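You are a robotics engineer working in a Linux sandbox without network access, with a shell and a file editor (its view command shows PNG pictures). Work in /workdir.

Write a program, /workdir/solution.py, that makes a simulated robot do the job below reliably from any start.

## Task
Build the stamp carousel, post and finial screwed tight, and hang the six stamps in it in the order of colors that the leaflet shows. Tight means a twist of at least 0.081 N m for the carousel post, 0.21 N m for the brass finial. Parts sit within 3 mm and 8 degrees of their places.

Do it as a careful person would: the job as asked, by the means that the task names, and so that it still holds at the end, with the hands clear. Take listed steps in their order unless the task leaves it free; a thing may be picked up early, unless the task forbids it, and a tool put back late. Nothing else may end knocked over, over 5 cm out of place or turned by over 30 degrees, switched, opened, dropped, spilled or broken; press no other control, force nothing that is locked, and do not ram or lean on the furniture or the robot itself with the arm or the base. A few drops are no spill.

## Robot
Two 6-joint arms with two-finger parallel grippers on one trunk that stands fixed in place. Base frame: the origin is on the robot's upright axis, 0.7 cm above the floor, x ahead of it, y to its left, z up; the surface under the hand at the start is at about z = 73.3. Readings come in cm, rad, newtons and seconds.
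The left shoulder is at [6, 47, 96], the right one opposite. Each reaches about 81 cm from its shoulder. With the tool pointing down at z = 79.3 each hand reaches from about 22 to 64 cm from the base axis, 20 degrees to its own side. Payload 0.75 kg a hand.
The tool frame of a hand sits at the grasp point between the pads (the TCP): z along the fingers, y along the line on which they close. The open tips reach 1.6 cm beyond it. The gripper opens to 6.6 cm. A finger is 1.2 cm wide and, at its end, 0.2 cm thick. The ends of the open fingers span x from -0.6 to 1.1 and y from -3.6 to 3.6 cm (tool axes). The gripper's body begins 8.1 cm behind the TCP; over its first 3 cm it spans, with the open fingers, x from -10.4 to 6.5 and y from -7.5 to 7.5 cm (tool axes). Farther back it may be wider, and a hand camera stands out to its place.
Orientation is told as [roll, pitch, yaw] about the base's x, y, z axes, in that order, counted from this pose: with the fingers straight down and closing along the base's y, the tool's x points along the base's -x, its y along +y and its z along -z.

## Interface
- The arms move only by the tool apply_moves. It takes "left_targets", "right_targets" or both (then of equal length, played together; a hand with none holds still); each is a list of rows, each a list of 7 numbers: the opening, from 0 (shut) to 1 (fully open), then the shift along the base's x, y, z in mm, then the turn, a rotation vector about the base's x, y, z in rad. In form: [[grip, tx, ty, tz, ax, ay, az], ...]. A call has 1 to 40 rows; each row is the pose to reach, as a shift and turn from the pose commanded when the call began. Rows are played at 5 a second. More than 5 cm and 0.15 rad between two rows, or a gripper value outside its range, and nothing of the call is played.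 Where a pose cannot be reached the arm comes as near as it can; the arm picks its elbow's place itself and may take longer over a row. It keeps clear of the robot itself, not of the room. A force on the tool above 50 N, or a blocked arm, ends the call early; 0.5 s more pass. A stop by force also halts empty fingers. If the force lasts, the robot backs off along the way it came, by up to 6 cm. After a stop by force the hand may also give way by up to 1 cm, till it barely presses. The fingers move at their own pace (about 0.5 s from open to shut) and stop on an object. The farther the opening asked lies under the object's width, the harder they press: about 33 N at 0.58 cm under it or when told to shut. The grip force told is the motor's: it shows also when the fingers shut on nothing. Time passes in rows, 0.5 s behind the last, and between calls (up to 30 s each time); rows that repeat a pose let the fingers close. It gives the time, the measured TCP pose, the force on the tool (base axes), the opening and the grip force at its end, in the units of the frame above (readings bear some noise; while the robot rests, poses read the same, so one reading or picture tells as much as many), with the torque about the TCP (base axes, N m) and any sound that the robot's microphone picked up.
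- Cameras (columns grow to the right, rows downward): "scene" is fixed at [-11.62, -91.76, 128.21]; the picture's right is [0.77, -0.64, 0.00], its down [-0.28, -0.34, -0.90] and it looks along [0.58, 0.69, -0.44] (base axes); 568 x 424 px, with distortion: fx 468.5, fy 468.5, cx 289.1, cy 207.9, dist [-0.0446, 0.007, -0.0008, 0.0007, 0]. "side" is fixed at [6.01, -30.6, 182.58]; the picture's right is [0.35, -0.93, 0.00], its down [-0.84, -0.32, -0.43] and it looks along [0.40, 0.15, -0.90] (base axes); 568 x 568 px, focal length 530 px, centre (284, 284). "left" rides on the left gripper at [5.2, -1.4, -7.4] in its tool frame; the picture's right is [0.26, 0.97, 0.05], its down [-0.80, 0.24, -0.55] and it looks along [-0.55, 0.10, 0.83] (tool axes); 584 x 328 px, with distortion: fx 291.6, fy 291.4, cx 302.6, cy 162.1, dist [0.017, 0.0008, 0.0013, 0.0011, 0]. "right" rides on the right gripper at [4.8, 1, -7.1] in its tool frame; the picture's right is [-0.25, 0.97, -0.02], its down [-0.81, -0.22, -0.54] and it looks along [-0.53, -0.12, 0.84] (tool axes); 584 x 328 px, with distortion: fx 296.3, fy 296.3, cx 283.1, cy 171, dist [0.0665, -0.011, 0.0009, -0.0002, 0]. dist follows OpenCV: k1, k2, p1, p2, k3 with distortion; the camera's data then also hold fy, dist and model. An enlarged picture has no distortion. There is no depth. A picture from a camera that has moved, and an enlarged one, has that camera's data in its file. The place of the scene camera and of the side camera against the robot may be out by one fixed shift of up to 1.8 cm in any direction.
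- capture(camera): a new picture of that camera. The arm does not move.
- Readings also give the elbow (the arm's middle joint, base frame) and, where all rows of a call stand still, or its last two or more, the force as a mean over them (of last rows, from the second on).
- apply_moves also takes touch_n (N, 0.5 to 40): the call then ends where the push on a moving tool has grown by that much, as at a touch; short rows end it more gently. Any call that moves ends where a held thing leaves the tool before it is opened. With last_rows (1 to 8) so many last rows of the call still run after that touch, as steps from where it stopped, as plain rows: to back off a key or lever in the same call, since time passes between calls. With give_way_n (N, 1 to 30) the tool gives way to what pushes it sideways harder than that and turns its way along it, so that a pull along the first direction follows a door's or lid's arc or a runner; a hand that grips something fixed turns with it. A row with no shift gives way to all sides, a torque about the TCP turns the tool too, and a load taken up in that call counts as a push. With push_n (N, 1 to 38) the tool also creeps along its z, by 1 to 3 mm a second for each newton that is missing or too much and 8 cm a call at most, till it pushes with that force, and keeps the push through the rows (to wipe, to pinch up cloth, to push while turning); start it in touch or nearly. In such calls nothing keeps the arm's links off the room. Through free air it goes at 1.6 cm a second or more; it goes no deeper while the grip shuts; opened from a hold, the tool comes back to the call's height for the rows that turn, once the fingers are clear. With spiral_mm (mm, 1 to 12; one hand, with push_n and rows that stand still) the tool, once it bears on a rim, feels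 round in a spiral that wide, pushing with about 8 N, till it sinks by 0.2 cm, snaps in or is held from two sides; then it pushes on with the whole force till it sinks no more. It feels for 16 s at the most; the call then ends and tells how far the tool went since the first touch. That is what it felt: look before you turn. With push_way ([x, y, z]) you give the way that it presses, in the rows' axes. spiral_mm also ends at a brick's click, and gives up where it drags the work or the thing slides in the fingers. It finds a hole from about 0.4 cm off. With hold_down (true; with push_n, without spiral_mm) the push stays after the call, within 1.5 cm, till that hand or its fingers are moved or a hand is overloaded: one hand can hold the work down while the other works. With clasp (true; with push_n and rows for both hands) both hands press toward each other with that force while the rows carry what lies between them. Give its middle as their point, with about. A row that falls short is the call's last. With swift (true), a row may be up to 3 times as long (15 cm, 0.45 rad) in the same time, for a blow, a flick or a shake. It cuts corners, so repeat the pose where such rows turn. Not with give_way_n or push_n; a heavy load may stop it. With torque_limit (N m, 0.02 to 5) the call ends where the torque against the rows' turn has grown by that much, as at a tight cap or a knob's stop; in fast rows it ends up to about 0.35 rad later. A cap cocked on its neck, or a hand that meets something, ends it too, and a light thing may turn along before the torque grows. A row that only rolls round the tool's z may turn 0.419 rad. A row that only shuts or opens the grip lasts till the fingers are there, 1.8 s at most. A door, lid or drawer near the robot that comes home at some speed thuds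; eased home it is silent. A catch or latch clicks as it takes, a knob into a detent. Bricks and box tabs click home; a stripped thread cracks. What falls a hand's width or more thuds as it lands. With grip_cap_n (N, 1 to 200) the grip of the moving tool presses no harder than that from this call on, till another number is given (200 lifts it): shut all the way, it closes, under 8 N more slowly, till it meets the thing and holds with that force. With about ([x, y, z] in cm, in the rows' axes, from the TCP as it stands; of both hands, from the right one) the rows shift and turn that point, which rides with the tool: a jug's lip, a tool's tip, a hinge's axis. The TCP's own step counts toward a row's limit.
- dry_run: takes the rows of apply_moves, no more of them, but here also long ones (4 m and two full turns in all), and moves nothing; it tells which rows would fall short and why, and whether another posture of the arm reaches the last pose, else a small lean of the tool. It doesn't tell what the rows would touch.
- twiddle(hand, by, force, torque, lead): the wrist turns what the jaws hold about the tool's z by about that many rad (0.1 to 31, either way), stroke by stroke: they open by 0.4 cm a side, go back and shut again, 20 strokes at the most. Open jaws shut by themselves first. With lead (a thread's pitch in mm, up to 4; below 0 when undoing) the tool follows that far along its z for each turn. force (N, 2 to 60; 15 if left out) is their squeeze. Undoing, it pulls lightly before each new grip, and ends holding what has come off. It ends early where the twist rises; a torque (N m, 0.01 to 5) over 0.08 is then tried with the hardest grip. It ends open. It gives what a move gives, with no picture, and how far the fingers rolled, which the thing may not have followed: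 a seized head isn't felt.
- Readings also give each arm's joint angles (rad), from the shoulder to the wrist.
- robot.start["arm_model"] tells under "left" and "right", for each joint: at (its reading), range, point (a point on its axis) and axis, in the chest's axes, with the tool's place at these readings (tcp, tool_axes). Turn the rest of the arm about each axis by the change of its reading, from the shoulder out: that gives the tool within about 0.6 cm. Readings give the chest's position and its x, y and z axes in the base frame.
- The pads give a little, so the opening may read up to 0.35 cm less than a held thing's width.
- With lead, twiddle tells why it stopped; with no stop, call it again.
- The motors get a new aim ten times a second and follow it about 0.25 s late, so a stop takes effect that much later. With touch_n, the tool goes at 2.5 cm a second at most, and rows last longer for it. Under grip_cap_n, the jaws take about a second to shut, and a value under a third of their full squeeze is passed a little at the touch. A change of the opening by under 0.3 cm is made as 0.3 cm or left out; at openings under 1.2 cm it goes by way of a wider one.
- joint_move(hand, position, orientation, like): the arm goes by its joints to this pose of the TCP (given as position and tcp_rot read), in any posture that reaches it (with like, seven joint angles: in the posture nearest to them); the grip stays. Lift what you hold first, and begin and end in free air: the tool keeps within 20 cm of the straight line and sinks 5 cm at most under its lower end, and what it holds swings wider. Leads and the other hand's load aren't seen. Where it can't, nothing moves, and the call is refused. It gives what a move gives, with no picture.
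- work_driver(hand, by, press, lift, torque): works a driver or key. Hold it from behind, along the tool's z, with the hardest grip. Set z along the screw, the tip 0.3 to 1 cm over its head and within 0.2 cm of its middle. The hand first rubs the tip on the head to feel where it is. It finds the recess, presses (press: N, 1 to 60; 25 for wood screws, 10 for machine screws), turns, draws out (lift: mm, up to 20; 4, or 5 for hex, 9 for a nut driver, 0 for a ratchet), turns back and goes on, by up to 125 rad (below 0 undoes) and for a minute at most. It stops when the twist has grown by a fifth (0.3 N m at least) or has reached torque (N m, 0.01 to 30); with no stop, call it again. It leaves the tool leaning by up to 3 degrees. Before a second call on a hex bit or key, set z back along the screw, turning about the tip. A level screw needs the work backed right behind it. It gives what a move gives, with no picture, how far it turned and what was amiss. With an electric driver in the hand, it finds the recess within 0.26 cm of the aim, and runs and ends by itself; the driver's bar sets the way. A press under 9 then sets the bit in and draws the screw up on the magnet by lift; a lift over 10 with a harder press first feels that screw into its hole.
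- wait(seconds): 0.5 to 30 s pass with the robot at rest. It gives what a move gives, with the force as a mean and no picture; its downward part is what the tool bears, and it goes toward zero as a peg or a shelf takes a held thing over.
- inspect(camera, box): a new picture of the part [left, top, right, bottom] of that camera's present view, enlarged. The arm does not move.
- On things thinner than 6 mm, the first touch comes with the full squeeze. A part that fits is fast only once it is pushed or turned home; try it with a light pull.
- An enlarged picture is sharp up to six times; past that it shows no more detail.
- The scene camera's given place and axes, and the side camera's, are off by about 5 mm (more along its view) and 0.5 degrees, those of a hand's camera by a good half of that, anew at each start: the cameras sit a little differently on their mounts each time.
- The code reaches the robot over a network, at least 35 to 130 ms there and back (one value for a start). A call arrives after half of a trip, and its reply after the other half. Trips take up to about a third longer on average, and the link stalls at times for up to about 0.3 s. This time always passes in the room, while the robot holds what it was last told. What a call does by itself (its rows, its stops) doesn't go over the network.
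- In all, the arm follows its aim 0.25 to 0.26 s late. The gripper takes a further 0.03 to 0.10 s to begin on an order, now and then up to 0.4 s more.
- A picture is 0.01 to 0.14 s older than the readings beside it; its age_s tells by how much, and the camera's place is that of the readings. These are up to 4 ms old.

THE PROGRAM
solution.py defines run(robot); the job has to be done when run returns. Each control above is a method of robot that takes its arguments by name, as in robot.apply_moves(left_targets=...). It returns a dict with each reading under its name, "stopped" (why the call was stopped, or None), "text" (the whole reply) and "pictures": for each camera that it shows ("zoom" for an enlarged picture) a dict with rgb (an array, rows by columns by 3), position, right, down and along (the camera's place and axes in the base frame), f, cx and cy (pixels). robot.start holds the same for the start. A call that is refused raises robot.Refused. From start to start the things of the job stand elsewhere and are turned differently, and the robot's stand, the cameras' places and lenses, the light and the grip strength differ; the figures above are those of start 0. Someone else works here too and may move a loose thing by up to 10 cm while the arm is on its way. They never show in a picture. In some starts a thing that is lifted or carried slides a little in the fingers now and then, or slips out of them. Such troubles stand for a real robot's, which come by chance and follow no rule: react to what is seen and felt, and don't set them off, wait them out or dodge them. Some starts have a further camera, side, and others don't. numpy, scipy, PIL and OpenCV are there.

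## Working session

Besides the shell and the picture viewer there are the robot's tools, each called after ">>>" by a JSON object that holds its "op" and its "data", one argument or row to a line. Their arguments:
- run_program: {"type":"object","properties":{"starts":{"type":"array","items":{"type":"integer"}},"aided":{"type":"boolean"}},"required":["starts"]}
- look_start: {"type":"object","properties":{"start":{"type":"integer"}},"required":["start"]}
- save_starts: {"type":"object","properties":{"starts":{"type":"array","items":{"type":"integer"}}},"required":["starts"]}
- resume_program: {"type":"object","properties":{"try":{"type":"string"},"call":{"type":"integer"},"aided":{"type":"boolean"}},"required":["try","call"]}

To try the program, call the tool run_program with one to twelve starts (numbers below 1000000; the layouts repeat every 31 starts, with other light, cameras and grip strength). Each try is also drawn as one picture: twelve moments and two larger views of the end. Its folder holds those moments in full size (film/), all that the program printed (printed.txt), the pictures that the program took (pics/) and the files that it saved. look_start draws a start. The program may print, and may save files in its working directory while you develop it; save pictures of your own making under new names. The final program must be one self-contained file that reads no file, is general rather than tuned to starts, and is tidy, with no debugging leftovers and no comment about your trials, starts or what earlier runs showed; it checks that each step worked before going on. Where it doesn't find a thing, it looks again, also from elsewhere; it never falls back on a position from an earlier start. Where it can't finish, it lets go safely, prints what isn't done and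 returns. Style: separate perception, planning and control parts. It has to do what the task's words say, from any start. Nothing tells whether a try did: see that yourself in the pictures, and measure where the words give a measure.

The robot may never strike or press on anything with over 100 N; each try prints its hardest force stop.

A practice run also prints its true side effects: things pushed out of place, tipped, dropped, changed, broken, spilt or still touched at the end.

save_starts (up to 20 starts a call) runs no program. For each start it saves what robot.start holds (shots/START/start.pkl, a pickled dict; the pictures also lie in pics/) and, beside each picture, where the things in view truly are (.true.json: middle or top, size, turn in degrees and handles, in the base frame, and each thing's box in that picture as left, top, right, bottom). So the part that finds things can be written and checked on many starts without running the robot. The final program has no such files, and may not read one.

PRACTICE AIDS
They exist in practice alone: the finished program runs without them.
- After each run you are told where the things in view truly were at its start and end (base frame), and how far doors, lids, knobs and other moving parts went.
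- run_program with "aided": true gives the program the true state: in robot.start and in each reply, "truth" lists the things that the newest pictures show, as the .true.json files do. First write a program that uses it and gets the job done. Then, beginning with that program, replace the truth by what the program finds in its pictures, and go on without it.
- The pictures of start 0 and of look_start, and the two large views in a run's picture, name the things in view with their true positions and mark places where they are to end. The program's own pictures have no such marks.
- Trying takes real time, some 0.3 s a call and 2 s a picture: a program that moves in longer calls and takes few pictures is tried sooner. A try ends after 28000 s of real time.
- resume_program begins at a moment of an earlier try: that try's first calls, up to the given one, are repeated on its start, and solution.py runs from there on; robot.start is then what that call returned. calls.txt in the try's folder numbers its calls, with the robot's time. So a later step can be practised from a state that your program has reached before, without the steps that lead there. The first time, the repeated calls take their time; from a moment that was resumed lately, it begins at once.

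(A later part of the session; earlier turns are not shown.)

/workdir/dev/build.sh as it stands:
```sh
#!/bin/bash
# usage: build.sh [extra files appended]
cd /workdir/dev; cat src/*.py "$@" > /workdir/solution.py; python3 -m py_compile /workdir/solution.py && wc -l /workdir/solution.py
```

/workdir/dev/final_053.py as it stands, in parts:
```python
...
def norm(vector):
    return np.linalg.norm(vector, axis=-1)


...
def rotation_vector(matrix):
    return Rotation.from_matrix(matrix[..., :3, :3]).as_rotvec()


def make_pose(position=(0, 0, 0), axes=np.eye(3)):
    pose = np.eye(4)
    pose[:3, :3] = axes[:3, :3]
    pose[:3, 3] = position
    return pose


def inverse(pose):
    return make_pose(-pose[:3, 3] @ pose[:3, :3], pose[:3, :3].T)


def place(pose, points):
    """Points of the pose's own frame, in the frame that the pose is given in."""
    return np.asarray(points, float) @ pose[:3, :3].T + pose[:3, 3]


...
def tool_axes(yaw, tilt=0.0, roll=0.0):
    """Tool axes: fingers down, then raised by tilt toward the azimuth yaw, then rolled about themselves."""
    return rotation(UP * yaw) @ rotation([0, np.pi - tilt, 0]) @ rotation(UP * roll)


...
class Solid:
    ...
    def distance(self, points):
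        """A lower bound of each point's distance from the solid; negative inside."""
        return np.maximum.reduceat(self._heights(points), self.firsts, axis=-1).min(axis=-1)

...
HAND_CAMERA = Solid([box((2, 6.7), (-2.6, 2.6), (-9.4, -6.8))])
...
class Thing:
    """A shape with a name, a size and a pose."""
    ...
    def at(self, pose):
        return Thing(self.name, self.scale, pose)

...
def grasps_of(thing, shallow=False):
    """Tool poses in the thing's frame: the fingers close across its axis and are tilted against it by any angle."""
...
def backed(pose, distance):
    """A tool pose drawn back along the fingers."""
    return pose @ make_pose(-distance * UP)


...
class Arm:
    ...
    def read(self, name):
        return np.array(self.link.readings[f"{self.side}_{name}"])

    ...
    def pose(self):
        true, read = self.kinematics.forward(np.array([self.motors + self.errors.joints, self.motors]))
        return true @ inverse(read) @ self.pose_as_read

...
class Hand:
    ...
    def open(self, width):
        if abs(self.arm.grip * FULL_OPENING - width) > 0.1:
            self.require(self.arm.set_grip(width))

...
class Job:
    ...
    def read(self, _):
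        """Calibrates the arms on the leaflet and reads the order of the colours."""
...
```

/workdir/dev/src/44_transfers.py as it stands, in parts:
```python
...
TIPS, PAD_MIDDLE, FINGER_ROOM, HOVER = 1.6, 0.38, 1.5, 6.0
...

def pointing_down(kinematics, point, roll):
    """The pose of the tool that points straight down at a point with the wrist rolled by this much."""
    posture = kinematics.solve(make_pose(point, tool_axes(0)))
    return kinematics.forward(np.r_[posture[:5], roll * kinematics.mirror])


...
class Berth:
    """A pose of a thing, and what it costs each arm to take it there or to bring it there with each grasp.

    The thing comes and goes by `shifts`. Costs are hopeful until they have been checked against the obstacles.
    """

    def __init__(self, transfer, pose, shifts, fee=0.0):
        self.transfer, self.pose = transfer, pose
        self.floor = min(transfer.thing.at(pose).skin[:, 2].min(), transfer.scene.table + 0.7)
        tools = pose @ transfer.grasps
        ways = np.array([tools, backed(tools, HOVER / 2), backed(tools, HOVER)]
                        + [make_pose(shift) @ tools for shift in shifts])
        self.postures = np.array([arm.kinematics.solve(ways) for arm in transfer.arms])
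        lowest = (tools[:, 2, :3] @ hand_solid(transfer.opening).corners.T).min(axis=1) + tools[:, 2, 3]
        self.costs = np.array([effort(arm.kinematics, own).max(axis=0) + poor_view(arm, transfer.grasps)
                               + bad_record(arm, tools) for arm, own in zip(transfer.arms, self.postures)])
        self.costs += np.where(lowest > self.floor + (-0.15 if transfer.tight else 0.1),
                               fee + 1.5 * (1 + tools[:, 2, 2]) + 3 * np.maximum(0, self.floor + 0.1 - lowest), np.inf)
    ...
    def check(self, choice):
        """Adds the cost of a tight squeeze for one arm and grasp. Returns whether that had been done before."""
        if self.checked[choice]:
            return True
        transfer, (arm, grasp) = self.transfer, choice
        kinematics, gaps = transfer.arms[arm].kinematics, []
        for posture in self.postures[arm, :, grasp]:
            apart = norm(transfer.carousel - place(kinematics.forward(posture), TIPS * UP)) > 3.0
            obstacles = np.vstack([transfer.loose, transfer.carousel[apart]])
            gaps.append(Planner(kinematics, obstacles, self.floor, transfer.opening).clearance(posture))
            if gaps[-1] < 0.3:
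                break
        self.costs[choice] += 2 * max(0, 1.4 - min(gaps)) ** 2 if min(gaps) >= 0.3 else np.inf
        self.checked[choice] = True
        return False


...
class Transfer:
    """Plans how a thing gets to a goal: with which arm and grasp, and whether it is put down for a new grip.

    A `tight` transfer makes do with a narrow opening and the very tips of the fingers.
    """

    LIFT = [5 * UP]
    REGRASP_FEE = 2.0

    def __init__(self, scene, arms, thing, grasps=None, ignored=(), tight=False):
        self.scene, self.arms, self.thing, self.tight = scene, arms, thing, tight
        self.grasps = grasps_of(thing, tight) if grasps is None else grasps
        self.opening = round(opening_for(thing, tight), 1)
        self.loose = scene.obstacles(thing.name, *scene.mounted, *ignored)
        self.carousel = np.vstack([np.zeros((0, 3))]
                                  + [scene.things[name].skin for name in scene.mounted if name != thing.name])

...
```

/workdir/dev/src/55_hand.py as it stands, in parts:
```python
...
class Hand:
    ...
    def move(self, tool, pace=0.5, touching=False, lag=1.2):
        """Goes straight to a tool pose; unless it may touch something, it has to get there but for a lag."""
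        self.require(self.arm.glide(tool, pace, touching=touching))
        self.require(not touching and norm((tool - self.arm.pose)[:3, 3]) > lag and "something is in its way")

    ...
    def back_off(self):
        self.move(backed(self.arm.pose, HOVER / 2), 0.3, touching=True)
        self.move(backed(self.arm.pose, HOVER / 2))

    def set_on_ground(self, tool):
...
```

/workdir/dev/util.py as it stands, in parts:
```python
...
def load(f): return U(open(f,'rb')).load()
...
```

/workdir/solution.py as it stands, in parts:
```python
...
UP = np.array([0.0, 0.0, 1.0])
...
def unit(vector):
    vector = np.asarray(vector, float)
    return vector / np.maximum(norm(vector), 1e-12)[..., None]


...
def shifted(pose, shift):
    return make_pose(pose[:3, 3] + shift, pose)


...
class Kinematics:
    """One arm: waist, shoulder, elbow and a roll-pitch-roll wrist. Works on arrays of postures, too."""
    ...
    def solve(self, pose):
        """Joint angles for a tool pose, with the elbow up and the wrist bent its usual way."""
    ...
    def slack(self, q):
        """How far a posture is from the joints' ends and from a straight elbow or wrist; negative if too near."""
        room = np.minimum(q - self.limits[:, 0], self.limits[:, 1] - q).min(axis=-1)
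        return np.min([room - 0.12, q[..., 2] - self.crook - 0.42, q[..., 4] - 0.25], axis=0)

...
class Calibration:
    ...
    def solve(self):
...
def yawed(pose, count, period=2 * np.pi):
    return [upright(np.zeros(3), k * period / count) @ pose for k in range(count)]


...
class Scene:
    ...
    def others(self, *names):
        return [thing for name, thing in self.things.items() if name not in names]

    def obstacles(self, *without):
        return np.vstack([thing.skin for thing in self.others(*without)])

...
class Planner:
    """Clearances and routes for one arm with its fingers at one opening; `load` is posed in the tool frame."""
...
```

View /workdir/view/knock.png

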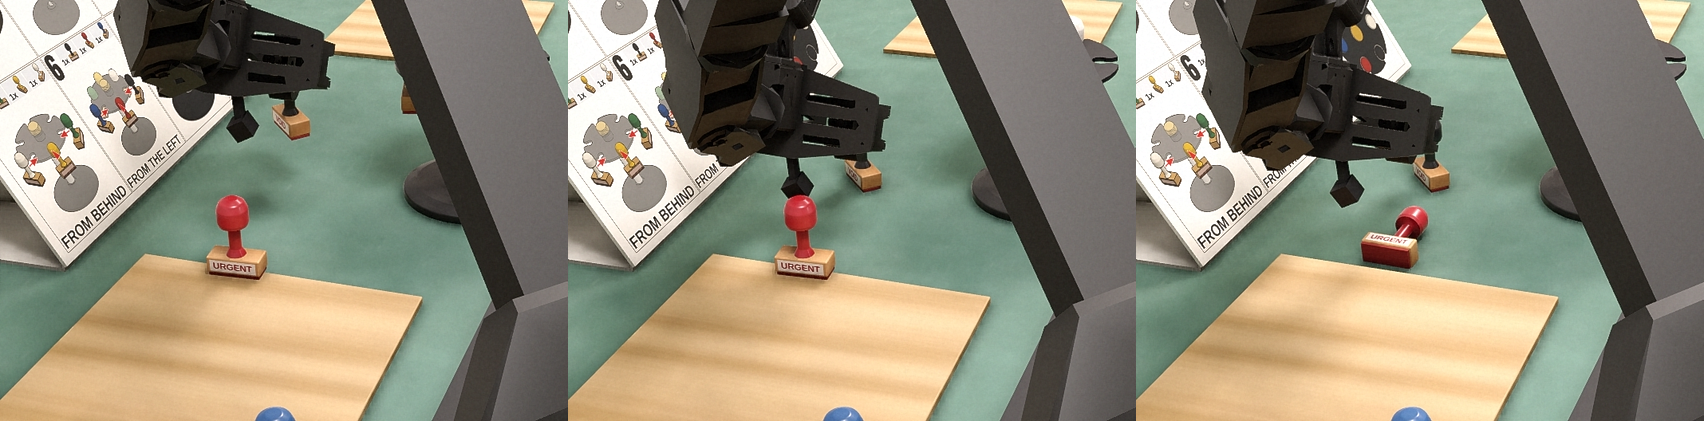

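```bash
cd /workdir/dev; cat > t122b.py <<'E'
import pickle,numpy as np
exec(open('final_053.py').read())
np.set_printoptions(precision=2,suppress=True,linewidth=200)
def stamp(n,c,yaw):
    t=Thing(n,0.92,np.eye(4));P=make_pose(np.array(c)-t.middle,Rotation.from_euler('z',yaw,degrees=True).as_matrix());return t.at(P)
red=stamp('red',[40,9.9,77.8],6);black=stamp('black',[42.5,-5.7,77.2],-43)
T=backed(make_pose(np.array([42.11,-2.08,81.44]),Rotation.from_euler('xyz',[-0.105,-1.105,-1.485]).as_matrix()@tool_axes(0.0)),-3)
G=black.pose@grasps_of(black)
d=norm(rotation_vector(inverse(T)@G))
print('read tool',T[:3,3],'tilt',np.degrees(np.arccos(-T[2,2])))
for k in np.argsort(d)[:4]:
    print('off %.0f deg'%np.degrees(d[k]),'tilt %.0f'%np.degrees(np.arccos(-G[k][2,2])),G[k][:3,3],np.array([HAND_CAMERA.distance(place(inverse(backed(G[k],b)),red.skin)).min() for b in range(7)]))
print('read',np.array([HAND_CAMERA.distance(place(inverse(backed(T,b)),red.skin)).min() for b in range(7)]))
E
python3 t122b.py; grep -n "back_off\|put_down\|Berth(" src/*.py; ls src; sed -n 2262,2608p final_053.py
```

```text
read tool [42.03 -4.76 80.1 ] tilt 63.470351248338886
off 6 deg tilt 68 [42.48 -5.06 79.76] [ 2.16  1.89  1.13  0.13 -0.6  -1.18 -1.27]
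off 8 deg tilt 56 [42.48 -5.2  79.92] [1.9  1.32 0.89 0.68 0.68 0.68 0.68]
off 13 deg tilt 68 [42.64 -5.08 79.76] [1.91 1.81 1.81 1.81 1.81 1.81 1.81]
off 15 deg tilt 56 [42.61 -5.22 79.92] [2.22 2.22 2.22 2.22 2.22 2.22 2.22]
read [ 2.11  1.11  0.46 -0.39 -0.75 -0.85 -0.66]
src/44_transfers.py:152:                hop = aside._direct([Berth(aside, blockers[0].pose, self.LIFT)], aside._parks(aside._rest(), taken))
src/44_transfers.py:161:        hop = self._direct([], [Berth(self, self.thing.pose, shifts)])
src/44_transfers.py:181:        goals = [Berth(self, pose, shifts, np.where(straight, 0, np.inf)) for pose in poses]
src/44_transfers.py:182:        start = Berth(self, self.thing.pose, self.LIFT)
src/44_transfers.py:204:            parks += [Berth(self, shifted(pose, spots[best]), self.LIFT, fees[best]) for pose in yawed(rest, 8)]
src/55_hand.py:162:    def back_off(self):
src/55_hand.py:176:    def put_down(self, pose):
src/55_hand.py:183:        self.back_off()
src/55_hand.py:203:        self.back_off()
src/55_hand.py:219:            self.put_down(Transfer(self.scene, [self.arm], self.held, inverse(self.load.pose)[None]).parking_pose())
src/55_hand.py:223:            self.back_off()
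src/60_skills.py:98:            self.hand.back_off()
src/60_skills.py:113:        self.hand.back_off()
src/60_skills.py:200:                return hand.back_off()
src/60_skills.py:279:        hand.back_off()
src/70_job.py:120:            hand.put_down(hop.goal)
src/70_job.py:146:        hand.back_off()
00_head.py
10_geom.py
15_shapes.py
20_views.py
25_fit.py
30_leaflet.py
35_scene.py
40_plan.py
42_viewpoints.py
44_transfers.py
50_arm.py
55_hand.py
60_skills.py
70_job.py
    for roll in (-2.1, 0.0, 2.1):
        hand.travel(pointing_down(hand.arm.kinematics, top + 3.2 * UP, roll))
        posts.append(hand.scene.measure("post", [hand.look()], freedom(0.25, 0.1)))
    hand.scene.put(posts[0].at(make_pose(np.mean([post.level(0) for post in posts], axis=0), posts[0].pose)))


def find_post(hand):
    """Feels for the top of the post with the bore of the disc that is in the fingers."""
    top, axis = hand.scene.things["post"].level(SHAPES["post"].height), hand.load.pose[:3, 2]

    def over_post(shift):
        return make_pose(top + shift, straightened(hand.held).pose)

    for shift in search_pattern(0.2, 0.4):
        hand.carry(over_post(shift + 1.0 * UP))
        hand.look(0.25)
        if lean(hand.load.pose, axis) > 0.45:
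            break
        hand.carry(over_post(shift + 0.3 * UP), 0.2)
        hand.align(over_post(shift + 0.3 * UP))
        hand.carry(over_post(shift - 0.65 * UP), 0.1, touching=True)
        if hand.held.level(0)[2] < top[2] - 0.25:
            return
    raise Trouble("the disc does not find the post")


def lower_disc(hand):
    """Slides the disc down the post onto the shoulder, and wiggles it to and fro where it sticks."""
    shoulder, start = hand.scene.things["post"].level(POST_SHOULDER)[2], straightened(hand.held).pose
    height, wiggles = start[2, 3], 0
    while height > shoulder - 0.55 and wiggles < 24:
        aside = min(0.1 * np.sqrt(wiggles), 0.3) * heading(2.6 * wiggles)
        hand.carry(shifted(start, aside + (height - 0.65 - start[2, 3]) * UP), 0.1, touching=True)
        before, height = height, hand.held.level(0)[2]
        if height > before - 0.15:
            wiggles += 1
            if height < shoulder + 0.5:
                hand.require(hand.arm.bear(0))
                hand.let_go()
                hand.scene.mount("disc")
                return hand.back_off()
    raise Trouble("the disc does not come to rest on the post's shoulder")


def look_under_rim(hand, name, tilts):
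    """A picture of the disc in which the block of a stamp that hangs under it shows best how it is turned."""
    scene = hand.scene
    stamp, disc = scene.things[name], scene.things["disc"]
    top, outward = stamp.level(stamp.shape.height), heading(azimuth(stamp.middle - disc.middle))

    def worth(view):
        probes = EdgeProbes(view, stamp, scene.others(name), 60)
        motion = norm(probes.jacobian[:, 5]) * np.sqrt(probes.share / max(len(probes.points), 1))
        return motion * min(share_in_sight(view, disc, scene.others("disc")), 0.45) - 1.5 - 0.5 * lean(view.tool, -UP)

    tools = [make_pose(top + out * outward + height * UP, tool_axes(azimuth(outward) + turn))
             for out, height, turn in box((-3, 0, 3, 6), (5, 9), np.arange(8) * np.pi / 4)]
    reaching = heading(azimuth(top - hand.arm.kinematics.shoulder) - np.pi / 2)
    hand.open(FULL_OPENING)
    return hand.look_from([turned(tool, tilt * reaching) for tilt in tilts for tool in tools], worth)


class Hanging:
    """Leads a stamp's neck through a slot of the disc and lets the knob down on the seat."""

    def __init__(self, hand, number):
        self.hand, self.scene, self.number = hand, hand.scene, number

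    @staticmethod
    def way_out(seat):
        """Shifts from a seat: up, out of the slot, and clear of the disc."""
        return [0.7 * UP, 2.8 * seat[:3, 1] + 0.7 * UP, 3.8 * seat[:3, 1] + 3.5 * UP]

    def _seat(self, shift=np.zeros(3)):
        """The load's pose at a shift from its seat, with a slight bias away from the slot."""
        inward = -self.scene.seat(self.number)[:3, 1]
        return shifted(self.scene.seat_for(self.hand.held, self.number), shift + 0.04 * inward)

    def _stage(self, number):
        return self._seat(self.way_out(self.scene.seat(self.number))[number])

    def bring(self, goal):
        """Brings the load from afar to the mouth of its slot; `goal` tells which way round."""
        hand, scene = self.hand, self.scene
        views = [hand.look_at("disc", hand.tool_for(goal))]
        scene.measure_carousel(views, 0.5)
        hand.travel(hand.tool_for(self._stage(2)))
        hand.carry(self._stage(1))
        scene.measure_carousel(views + [hand.look()], 0.2)
        hand.align(self._stage(1), KNOB_UNDERSIDE, 0.1)

    def take_hold(self, hop):
        """Grips a stamp that is in the slot, and lifts its knob off the disc."""
        hand = self.hand
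        self.scene.measure_carousel(hand.approach(hop), 0.4)
        hand.seize(hop.name)
        hand.move(shifted(hand.arm.pose, 0.5 * UP), 0.1, touching=True)

    def lead_out(self):
        for stage in range(3):
            self.hand.carry(self._stage(stage), 0.15, touching=True)

    def let_down(self):
        """Leads the load along the slot, sets it on its seat and lets go."""
        hand, scene = self.hand, self.scene
        try:
            hand.carry(self._stage(0), 0.12, touching=True)
            view = hand.look()
            if share_in_sight(view, scene.things["disc"], scene.others("disc")) > 0.08:
                scene.measure_carousel([view], 0.15)
            if norm((hand.held.level(KNOB_UNDERSIDE) - self._seat()[:3, 3])[:2]) > 0.9:
                raise Trouble(f"{hand.load} does not go into its slot")
            hand.align(self._seat(0.3 * UP), KNOB_UNDERSIDE, 0.07)
        except Trouble:
            if hand.grips(hand.load):
                self.lead_out()
            raise
        hand.carry(self._seat(), 0.1, touching=True)
        hand.let_go()
        hand.back_off()


# ======================================================================================
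# The job
# ======================================================================================

class Job:
    """The steps of the leaflet, each tried again after a fresh look round if it goes wrong."""

    TRIES, MOST_STEPS = 7, 32

    def __init__(self, robot):
        link = Link(robot)
        self.arms = [Arm(link, side) for side in SIDES]
        self.hands = {arm.side: Hand(arm) for arm in self.arms}
        self.hands["left"].partner, self.hands["right"].partner = self.hands["right"], self.hands["left"]
        self.scene = self.order = self.site = self.screwing = None
        self.readings, self.seats, self.hung = itertools.count(), {}, set()
        self.steps = [("read the leaflet", "leaflet", self.read), ("get the foot into reach", "foot", self.set_foot),
                      ("screw the post tight", "post", self.screw_on), ("put the disc on", "disc", self.put_on),
                      ("screw the finial tight", "finial", self.screw_on)]
        self.last_steps = [("try post and finial for tightness", "disc", self.retighten),
                           ("look the stamps over", "disc", self.look_over)]

    def run(self):
        """Does the steps, and goes on with the other stamps if one can't be hung. Returns the steps not done."""
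        failed, count = [], itertools.count()
        while self.steps and next(count) < self.MOST_STEPS:
            title, name, step = self.steps[0]
            if not self.insist(step, name):
                if failed or name not in COLOURS:
                    break
                failed.append(title)
            self.steps.pop(0)
        if self.scene and not any(self.attempt(self.clear_hands) for _ in range(3)):
            failed.append("get the hands clear")
        return failed + [title for title, _, _ in self.steps]

    @staticmethod
    def attempt(action, *arguments):
        """Whether the action ran to its end."""
        try:
            action(*arguments)
        except Exception as trouble:
            print(f"{type(trouble).__name__}: {trouble}.")
            return False
        return True

    def insist(self, step, name):
        for arm in self.arms:
            arm.tried.clear()
        return any(self.attempt(self.try_step, step, name, number) for number in range(self.TRIES))

    def try_step(self, step, name, number):
        if self.scene and (number or name not in self.scene.things):
            self.clear_hands()
            self.look_round([name], number)
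        step(name)

    def clear_hands(self):
        for hand in self.hands.values():
            hand.withdraw()

    @staticmethod
    def tour(arm, postures):
        """Pictures from postures high over the table."""
        views = []
        for posture in postures:
            if arm.sweep(np.linspace(arm.posture, posture, 30)[1:]):
                raise Trouble(f"the {arm.side} arm is held up")
            views.append(arm.look())
        arm.sweep(np.linspace(arm.posture, rest_posture(arm), 30)[1:])
        return views

    def read(self, _):
        """Calibrates the arms on the leaflet and reads the order of the colours."""
        for arm in self.arms:
            arm.glide(shifted(arm.pose, (arm.kinematics.shoulder[2] + 10 - arm.pose[2, 3]) * UP), 1.0)
            self.tour(arm, [])
        views, attempt = [], next(self.readings)
        for arm in self.arms:
            views += self.tour(arm, leaflet_postures(arm, attempt))
        calibration = Calibration(views, [arm.errors for arm in self.arms]).solve()
        self.order, leaflet = read_leaflet(calibration)
        self.scene = Scene(leaflet)
        for hand in self.hands.values():
            hand.scene = self.scene
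        self.steps += [(f"hang the {colour} stamp", colour, self.hang) for colour in self.order] + self.last_steps

    def look_round(self, needed, number):
        """Finds everything anew; looks from more places, and for odd poses, if something is lost or in doubt."""
        scene, views = self.scene, []
        doubtful = number > 1 or (number and any(name not in scene.things for name in needed))
        for turn in range(3):
            for hand in self.hands.values():
                hand.open(FULL_OPENING)
                for posture in survey_postures(hand.arm, max(number - 1, 0) + turn):
                    if hand.planner().allows(posture, Planner.MARGIN):
                        hand.go(posture)
                        views.append(hand.look())
                hand.rest()
            missing = Survey(scene, views).run(thorough=doubtful or turn > 0)
            if not missing:
                break
        if set(missing) & {"foot", *needed}:
            raise Trouble("not found: " + ", ".join(str(Thing(name)) for name in missing))
        scene.first_views = scene.first_views or views

    def fetch(self, name, poses, shifts):
        """Gets a thing into a hand that can take it to one of these poses. Returns the hand and the pose."""
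        for _ in range(6):
            hop = Transfer(self.scene, self.arms, self.scene.things[name]).first_hop(poses, shifts)
            hand = self.hands[hop.side]
            try:
                hand.pick(hop)
            except Surprise:
                hand.withdraw()
                continue
            hand.arm.tried.append(hop.goal @ hop.grasp)
            if hop.final:
                return hand, hop.goal
            hand.put_down(hop.goal)
        raise Trouble(f"no good grip on {Thing(name)} was found")

    def set_foot(self, name):
        """Slides the foot to where the arms can build on it."""
        for _ in range(3):
            foot = self.scene.things[name]
            if self.site is None or norm(self.site - foot.level(0)) > 2.5:
                self.site = building_site(self.scene, self.arms)
            way = self.site - foot.level(0)
            if norm(way) < 2.5:
                return
            hop = Transfer(self.scene, self.arms, foot, stud_grasps(foot, way), tight=True).best_grasp([way / 2, way])
            self.hands[hop.side].slide_foot(hop, self.site)
        raise Trouble("the foot does not come into reach")

    def screw_on(self, name):
        if name in self.scene.mounted:
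            self.screwing.return_to_work()
        else:
            if name == "post":
                self.set_foot("foot")
            self.screwing = Screwing(self.fetch(name, all_round(self.scene.stud_top(name)), [4 * UP])[0], name)
            self.screwing.start()
        hand = self.screwing.hand
        self.screwing.finish()
        hand.back_off()
        if name == "post":
            measure_post(hand)
        else:
            self.scene.measure_carousel([hand.look()], 0.6)

    def put_on(self, name):
        if name not in self.scene.mounted:
            hand, goal = self.fetch(name, all_round(self.scene.things["post"].level(POST_SHOULDER)), [5.5 * UP])
            hand.travel(hand.tool_for(shifted(goal, 5.5 * UP)))
            find_post(hand)
            lower_disc(hand)

    def hands_near(self, points):
        return sorted(self.hands.values(), key=lambda hand: norm(points - hand.arm.kinematics.shoulder).sum())

    def hang(self, colour):
        scene = self.scene
        stamps = [thing.middle for thing in scene.others(*scene.mounted) if thing.kind == "stamp"]
        shoulder = self.hands_near(stamps)[0].arm.kinematics.shoulder
        if not self.seats:      # the far seats are filled first, while no stamps hang in the way
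            first = max(range(6), key=lambda number: norm(scene.seat(number + 1)[:3, 3] - shoulder))
            self.seats = {name: number % 6 for number, name in enumerate(self.order, first)}
        number = self.seats[colour]
        self.hung.discard(colour)
        for _ in range(3):
            try:
                Hanging(self.get_to_slot(colour), number).let_down()
                self.review(colour)
            except OutOfReach:
                angle = azimuth(scene.seat(number + 1)[:3, 1]) - azimuth(shoulder - scene.things["disc"].middle)
                if np.cos(angle) > 0.8:
                    raise
                self.screwing.turn_carousel(angle % (2 * np.pi))
            if colour in scene.mounted:
                return self.hung.add(colour)
        raise Trouble(f"{Thing(colour)} does not sit well")

    def get_to_slot(self, colour):
        """Returns a hand that holds the stamp before its slot, or in it."""
        scene, number = self.scene, self.seats[colour]
        slot = scene.slot_of(scene.things[colour])
        if slot is not None:
            hop = Transfer(scene, self.arms, scene.things[colour]).best_grasp(Hanging.way_out(scene.seat(slot)))
            hand = self.hands[hop.side]
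            Hanging(hand, slot).take_hold(hop)
            if slot == number:
                return hand
            Hanging(hand, slot).lead_out()
            hand.withdraw()
        seat = scene.seat(number)
        hand, goal = self.fetch(colour, [seat, turned(seat, np.pi * UP)], Hanging.way_out(seat))
        Hanging(hand, number).bring(goal)
        return hand

    def review(self, colour):
        hands = self.hands_near(place(self.scene.seat(self.seats[colour]), [0, 8, 0]))
        for tilts, hand in itertools.product(((0.0, 0.3), (0.6, 0.9)), hands):
            with contextlib.suppress(OutOfSight):
                return self.scene.review(colour, self.seats[colour], look_under_rim(hand, colour, tilts))

    def retighten(self, _):
        self.screwing.retighten()

    def look_over(self, _):
        """Looks at each hung stamp once more; those that sit badly are to be hung anew, and looked over again."""
        for colour in self.order:
            if colour in self.scene.mounted:
                self.review(colour)
        upset = [colour for colour in self.order if colour in self.hung and colour not in self.scene.mounted]
        if upset:
            self.steps += [(f"hang the {colour} stamp anew", colour, self.hang) for colour in upset] + self.last_steps


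def run(robot):
    left_over = Job(robot).run()
    if left_over:
        print(f"Not done: {'; '.join(left_over)}.")
    else:
        print("The carousel is built and the stamps hang in it.")
```

```bash
cd /workdir/dev; cp -r src src_053; python3 - <<'E'
def sub(f,a,b):
    s=open(f).read();assert s.count(a)==1,(f,a);open(f,'w').write(s.replace(a,b))
f='src/44_transfers.py'
sub(f,'''def pointing_down(''','''def way_back(scene, arm):
    """The shift by which open fingers leave a thing: back along them, or more steeply to keep off loose things."""
    tool, kinematics = arm.pose, arm.kinematics
    loose = [thing.skin for thing in scene.others(*scene.mounted) if norm(thing.skin - tool[:3, 3]).min() > 2.0]
    planner = Planner(kinematics, np.vstack([np.zeros((0, 3)), *loose]), -np.inf, arm.opening)
    upward = UP - tool[2, 1] * tool[:3, 1]
    ways = {rise: HOVER * unit(rise * upward - tool[:3, 2]) for rise in (0.0, 0.4, 0.9, 2.5)}

    def worth(rise):
        postures = kinematics.solve(np.array([shifted(tool, share * ways[rise]) for share in np.linspace(0.2, 1, 5)]))
        if rise and kinematics.slack(postures).min() < 0:
            return -np.inf
        return min(1.5, *map(planner.clearance, postures)) - 0.1 * rise

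    return ways[max(ways, key=worth)]


def pointing_down(''')
sub(f,'''    The thing comes and goes by `shifts`. Costs are hopeful until they have been checked against the obstacles.
    """

    def __init__(self, transfer, pose, shifts, fee=0.0):
        self.transfer, self.pose = transfer, pose
''','''    The thing comes and goes by `shifts`. Costs are hopeful until they have been checked against the obstacles.
    The hand should keep `leeway` from loose things, as the thing may sit in the fingers otherwise than planned.
    """

    def __init__(self, transfer, pose, shifts, fee=0.0, leeway=0.0):
        self.transfer, self.pose, self.leeway = transfer, pose, leeway
''')
sub(f,'''        self.checked[choice] = True
''','''        if 0.3 <= min(gaps) < self.leeway:
            planner = Planner(kinematics, transfer.loose, -np.inf, transfer.opening)
            self.costs[choice] += 0.3 * max(0, self.leeway - min(map(planner.clearance, self.postures[arm, :, grasp])))
        self.checked[choice] = True
''')
sub(f,'''    REGRASP_FEE = 2.0
''','''    REGRASP_FEE, PARKING_LEEWAY = 2.0, 3.5
''')
sub(f,'''            parks += [Berth(self, shifted(pose, spots[best]), self.LIFT, fees[best]) for pose in yawed(rest, 8)]
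''','''            parks += [Berth(self, shifted(pose, spots[best]), self.LIFT, fees[best], self.PARKING_LEEWAY)
                      for pose in yawed(rest, 8)]
''')
sub('src/55_hand.py','''        self.move(backed(self.arm.pose, HOVER / 2), 0.3, touching=True)
        self.move(backed(self.arm.pose, HOVER / 2))
''','''        way = way_back(self.scene, self.arm)
        self.move(shifted(self.arm.pose, way / 2), 0.3, touching=True)
        self.move(shifted(self.arm.pose, way / 2))
''')
E
./build.sh; awk 'length>120' ../solution.py | wc -l
cat > t122c.py <<'E'
import pickle,glob,types,numpy as np
exec(open('../solution.py').read())
np.set_printoptions(precision=2,suppress=True,linewidth=200)
start=pickle.load(open(sorted(glob.glob('../shots/*/start.pkl'))[0],'rb'))
kin=Kinematics(start['arm_model']['left'],np.round(start['chest position'],1))
def stamp(n,c,yaw):
    t=Thing(n,0.92,np.eye(4));return t.at(make_pose(np.array(c)-t.middle,Rotation.from_euler('z',yaw,degrees=True).as_matrix()))
red=stamp('red',[40,9.9,77.8],6);black=stamp('black',[42.5,-5.7,77.2],-43)
T=backed(make_pose(np.array([42.11,-2.08,81.44]),Rotation.from_euler('xyz',[-0.105,-1.105,-1.485]).as_matrix()@tool_axes(0.0)),-3)
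arm=types.SimpleNamespace(pose=T,kinematics=kin,opening=3.74)
for things in ([black],[red,black]):
    w=way_back(types.SimpleNamespace(mounted=[],others=lambda *a:things),arm)
    print([t.name for t in things],w,'straight',-6*T[:3,2],np.array([HAND_CAMERA.distance(place(inverse(shifted(T,s*w)),red.skin)).min() for s in np.linspace(0,1,7)]))
for n in ('red','post','disc','finial'):
    t=Thing(n,1.06,np.eye(4))
    print(n,[max(norm(t.skin-g[:3,3]).min() for g in grasps_of(t,s)).round(2) for s in (False,True)])
E
python3 t122c.py
```

```text
2631 /workdir/solution.py
0
['black'] [0.17 5.37 2.68] straight [0.17 5.37 2.68] [ 2.11  1.11  0.46 -0.39 -0.75 -0.85 -0.66]
['red', 'black'] [0.28 1.74 5.73] straight [0.17 5.37 2.68] [2.11 1.43 1.21 1.29 1.99 2.72 3.44]
red [np.float64(0.77), np.float64(0.61)]
post [np.float64(0.92), np.float64(0.88)]
disc [np.float64(0.98), np.float64(1.02)]
finial [np.float64(0.77), np.float64(0.71)]
```

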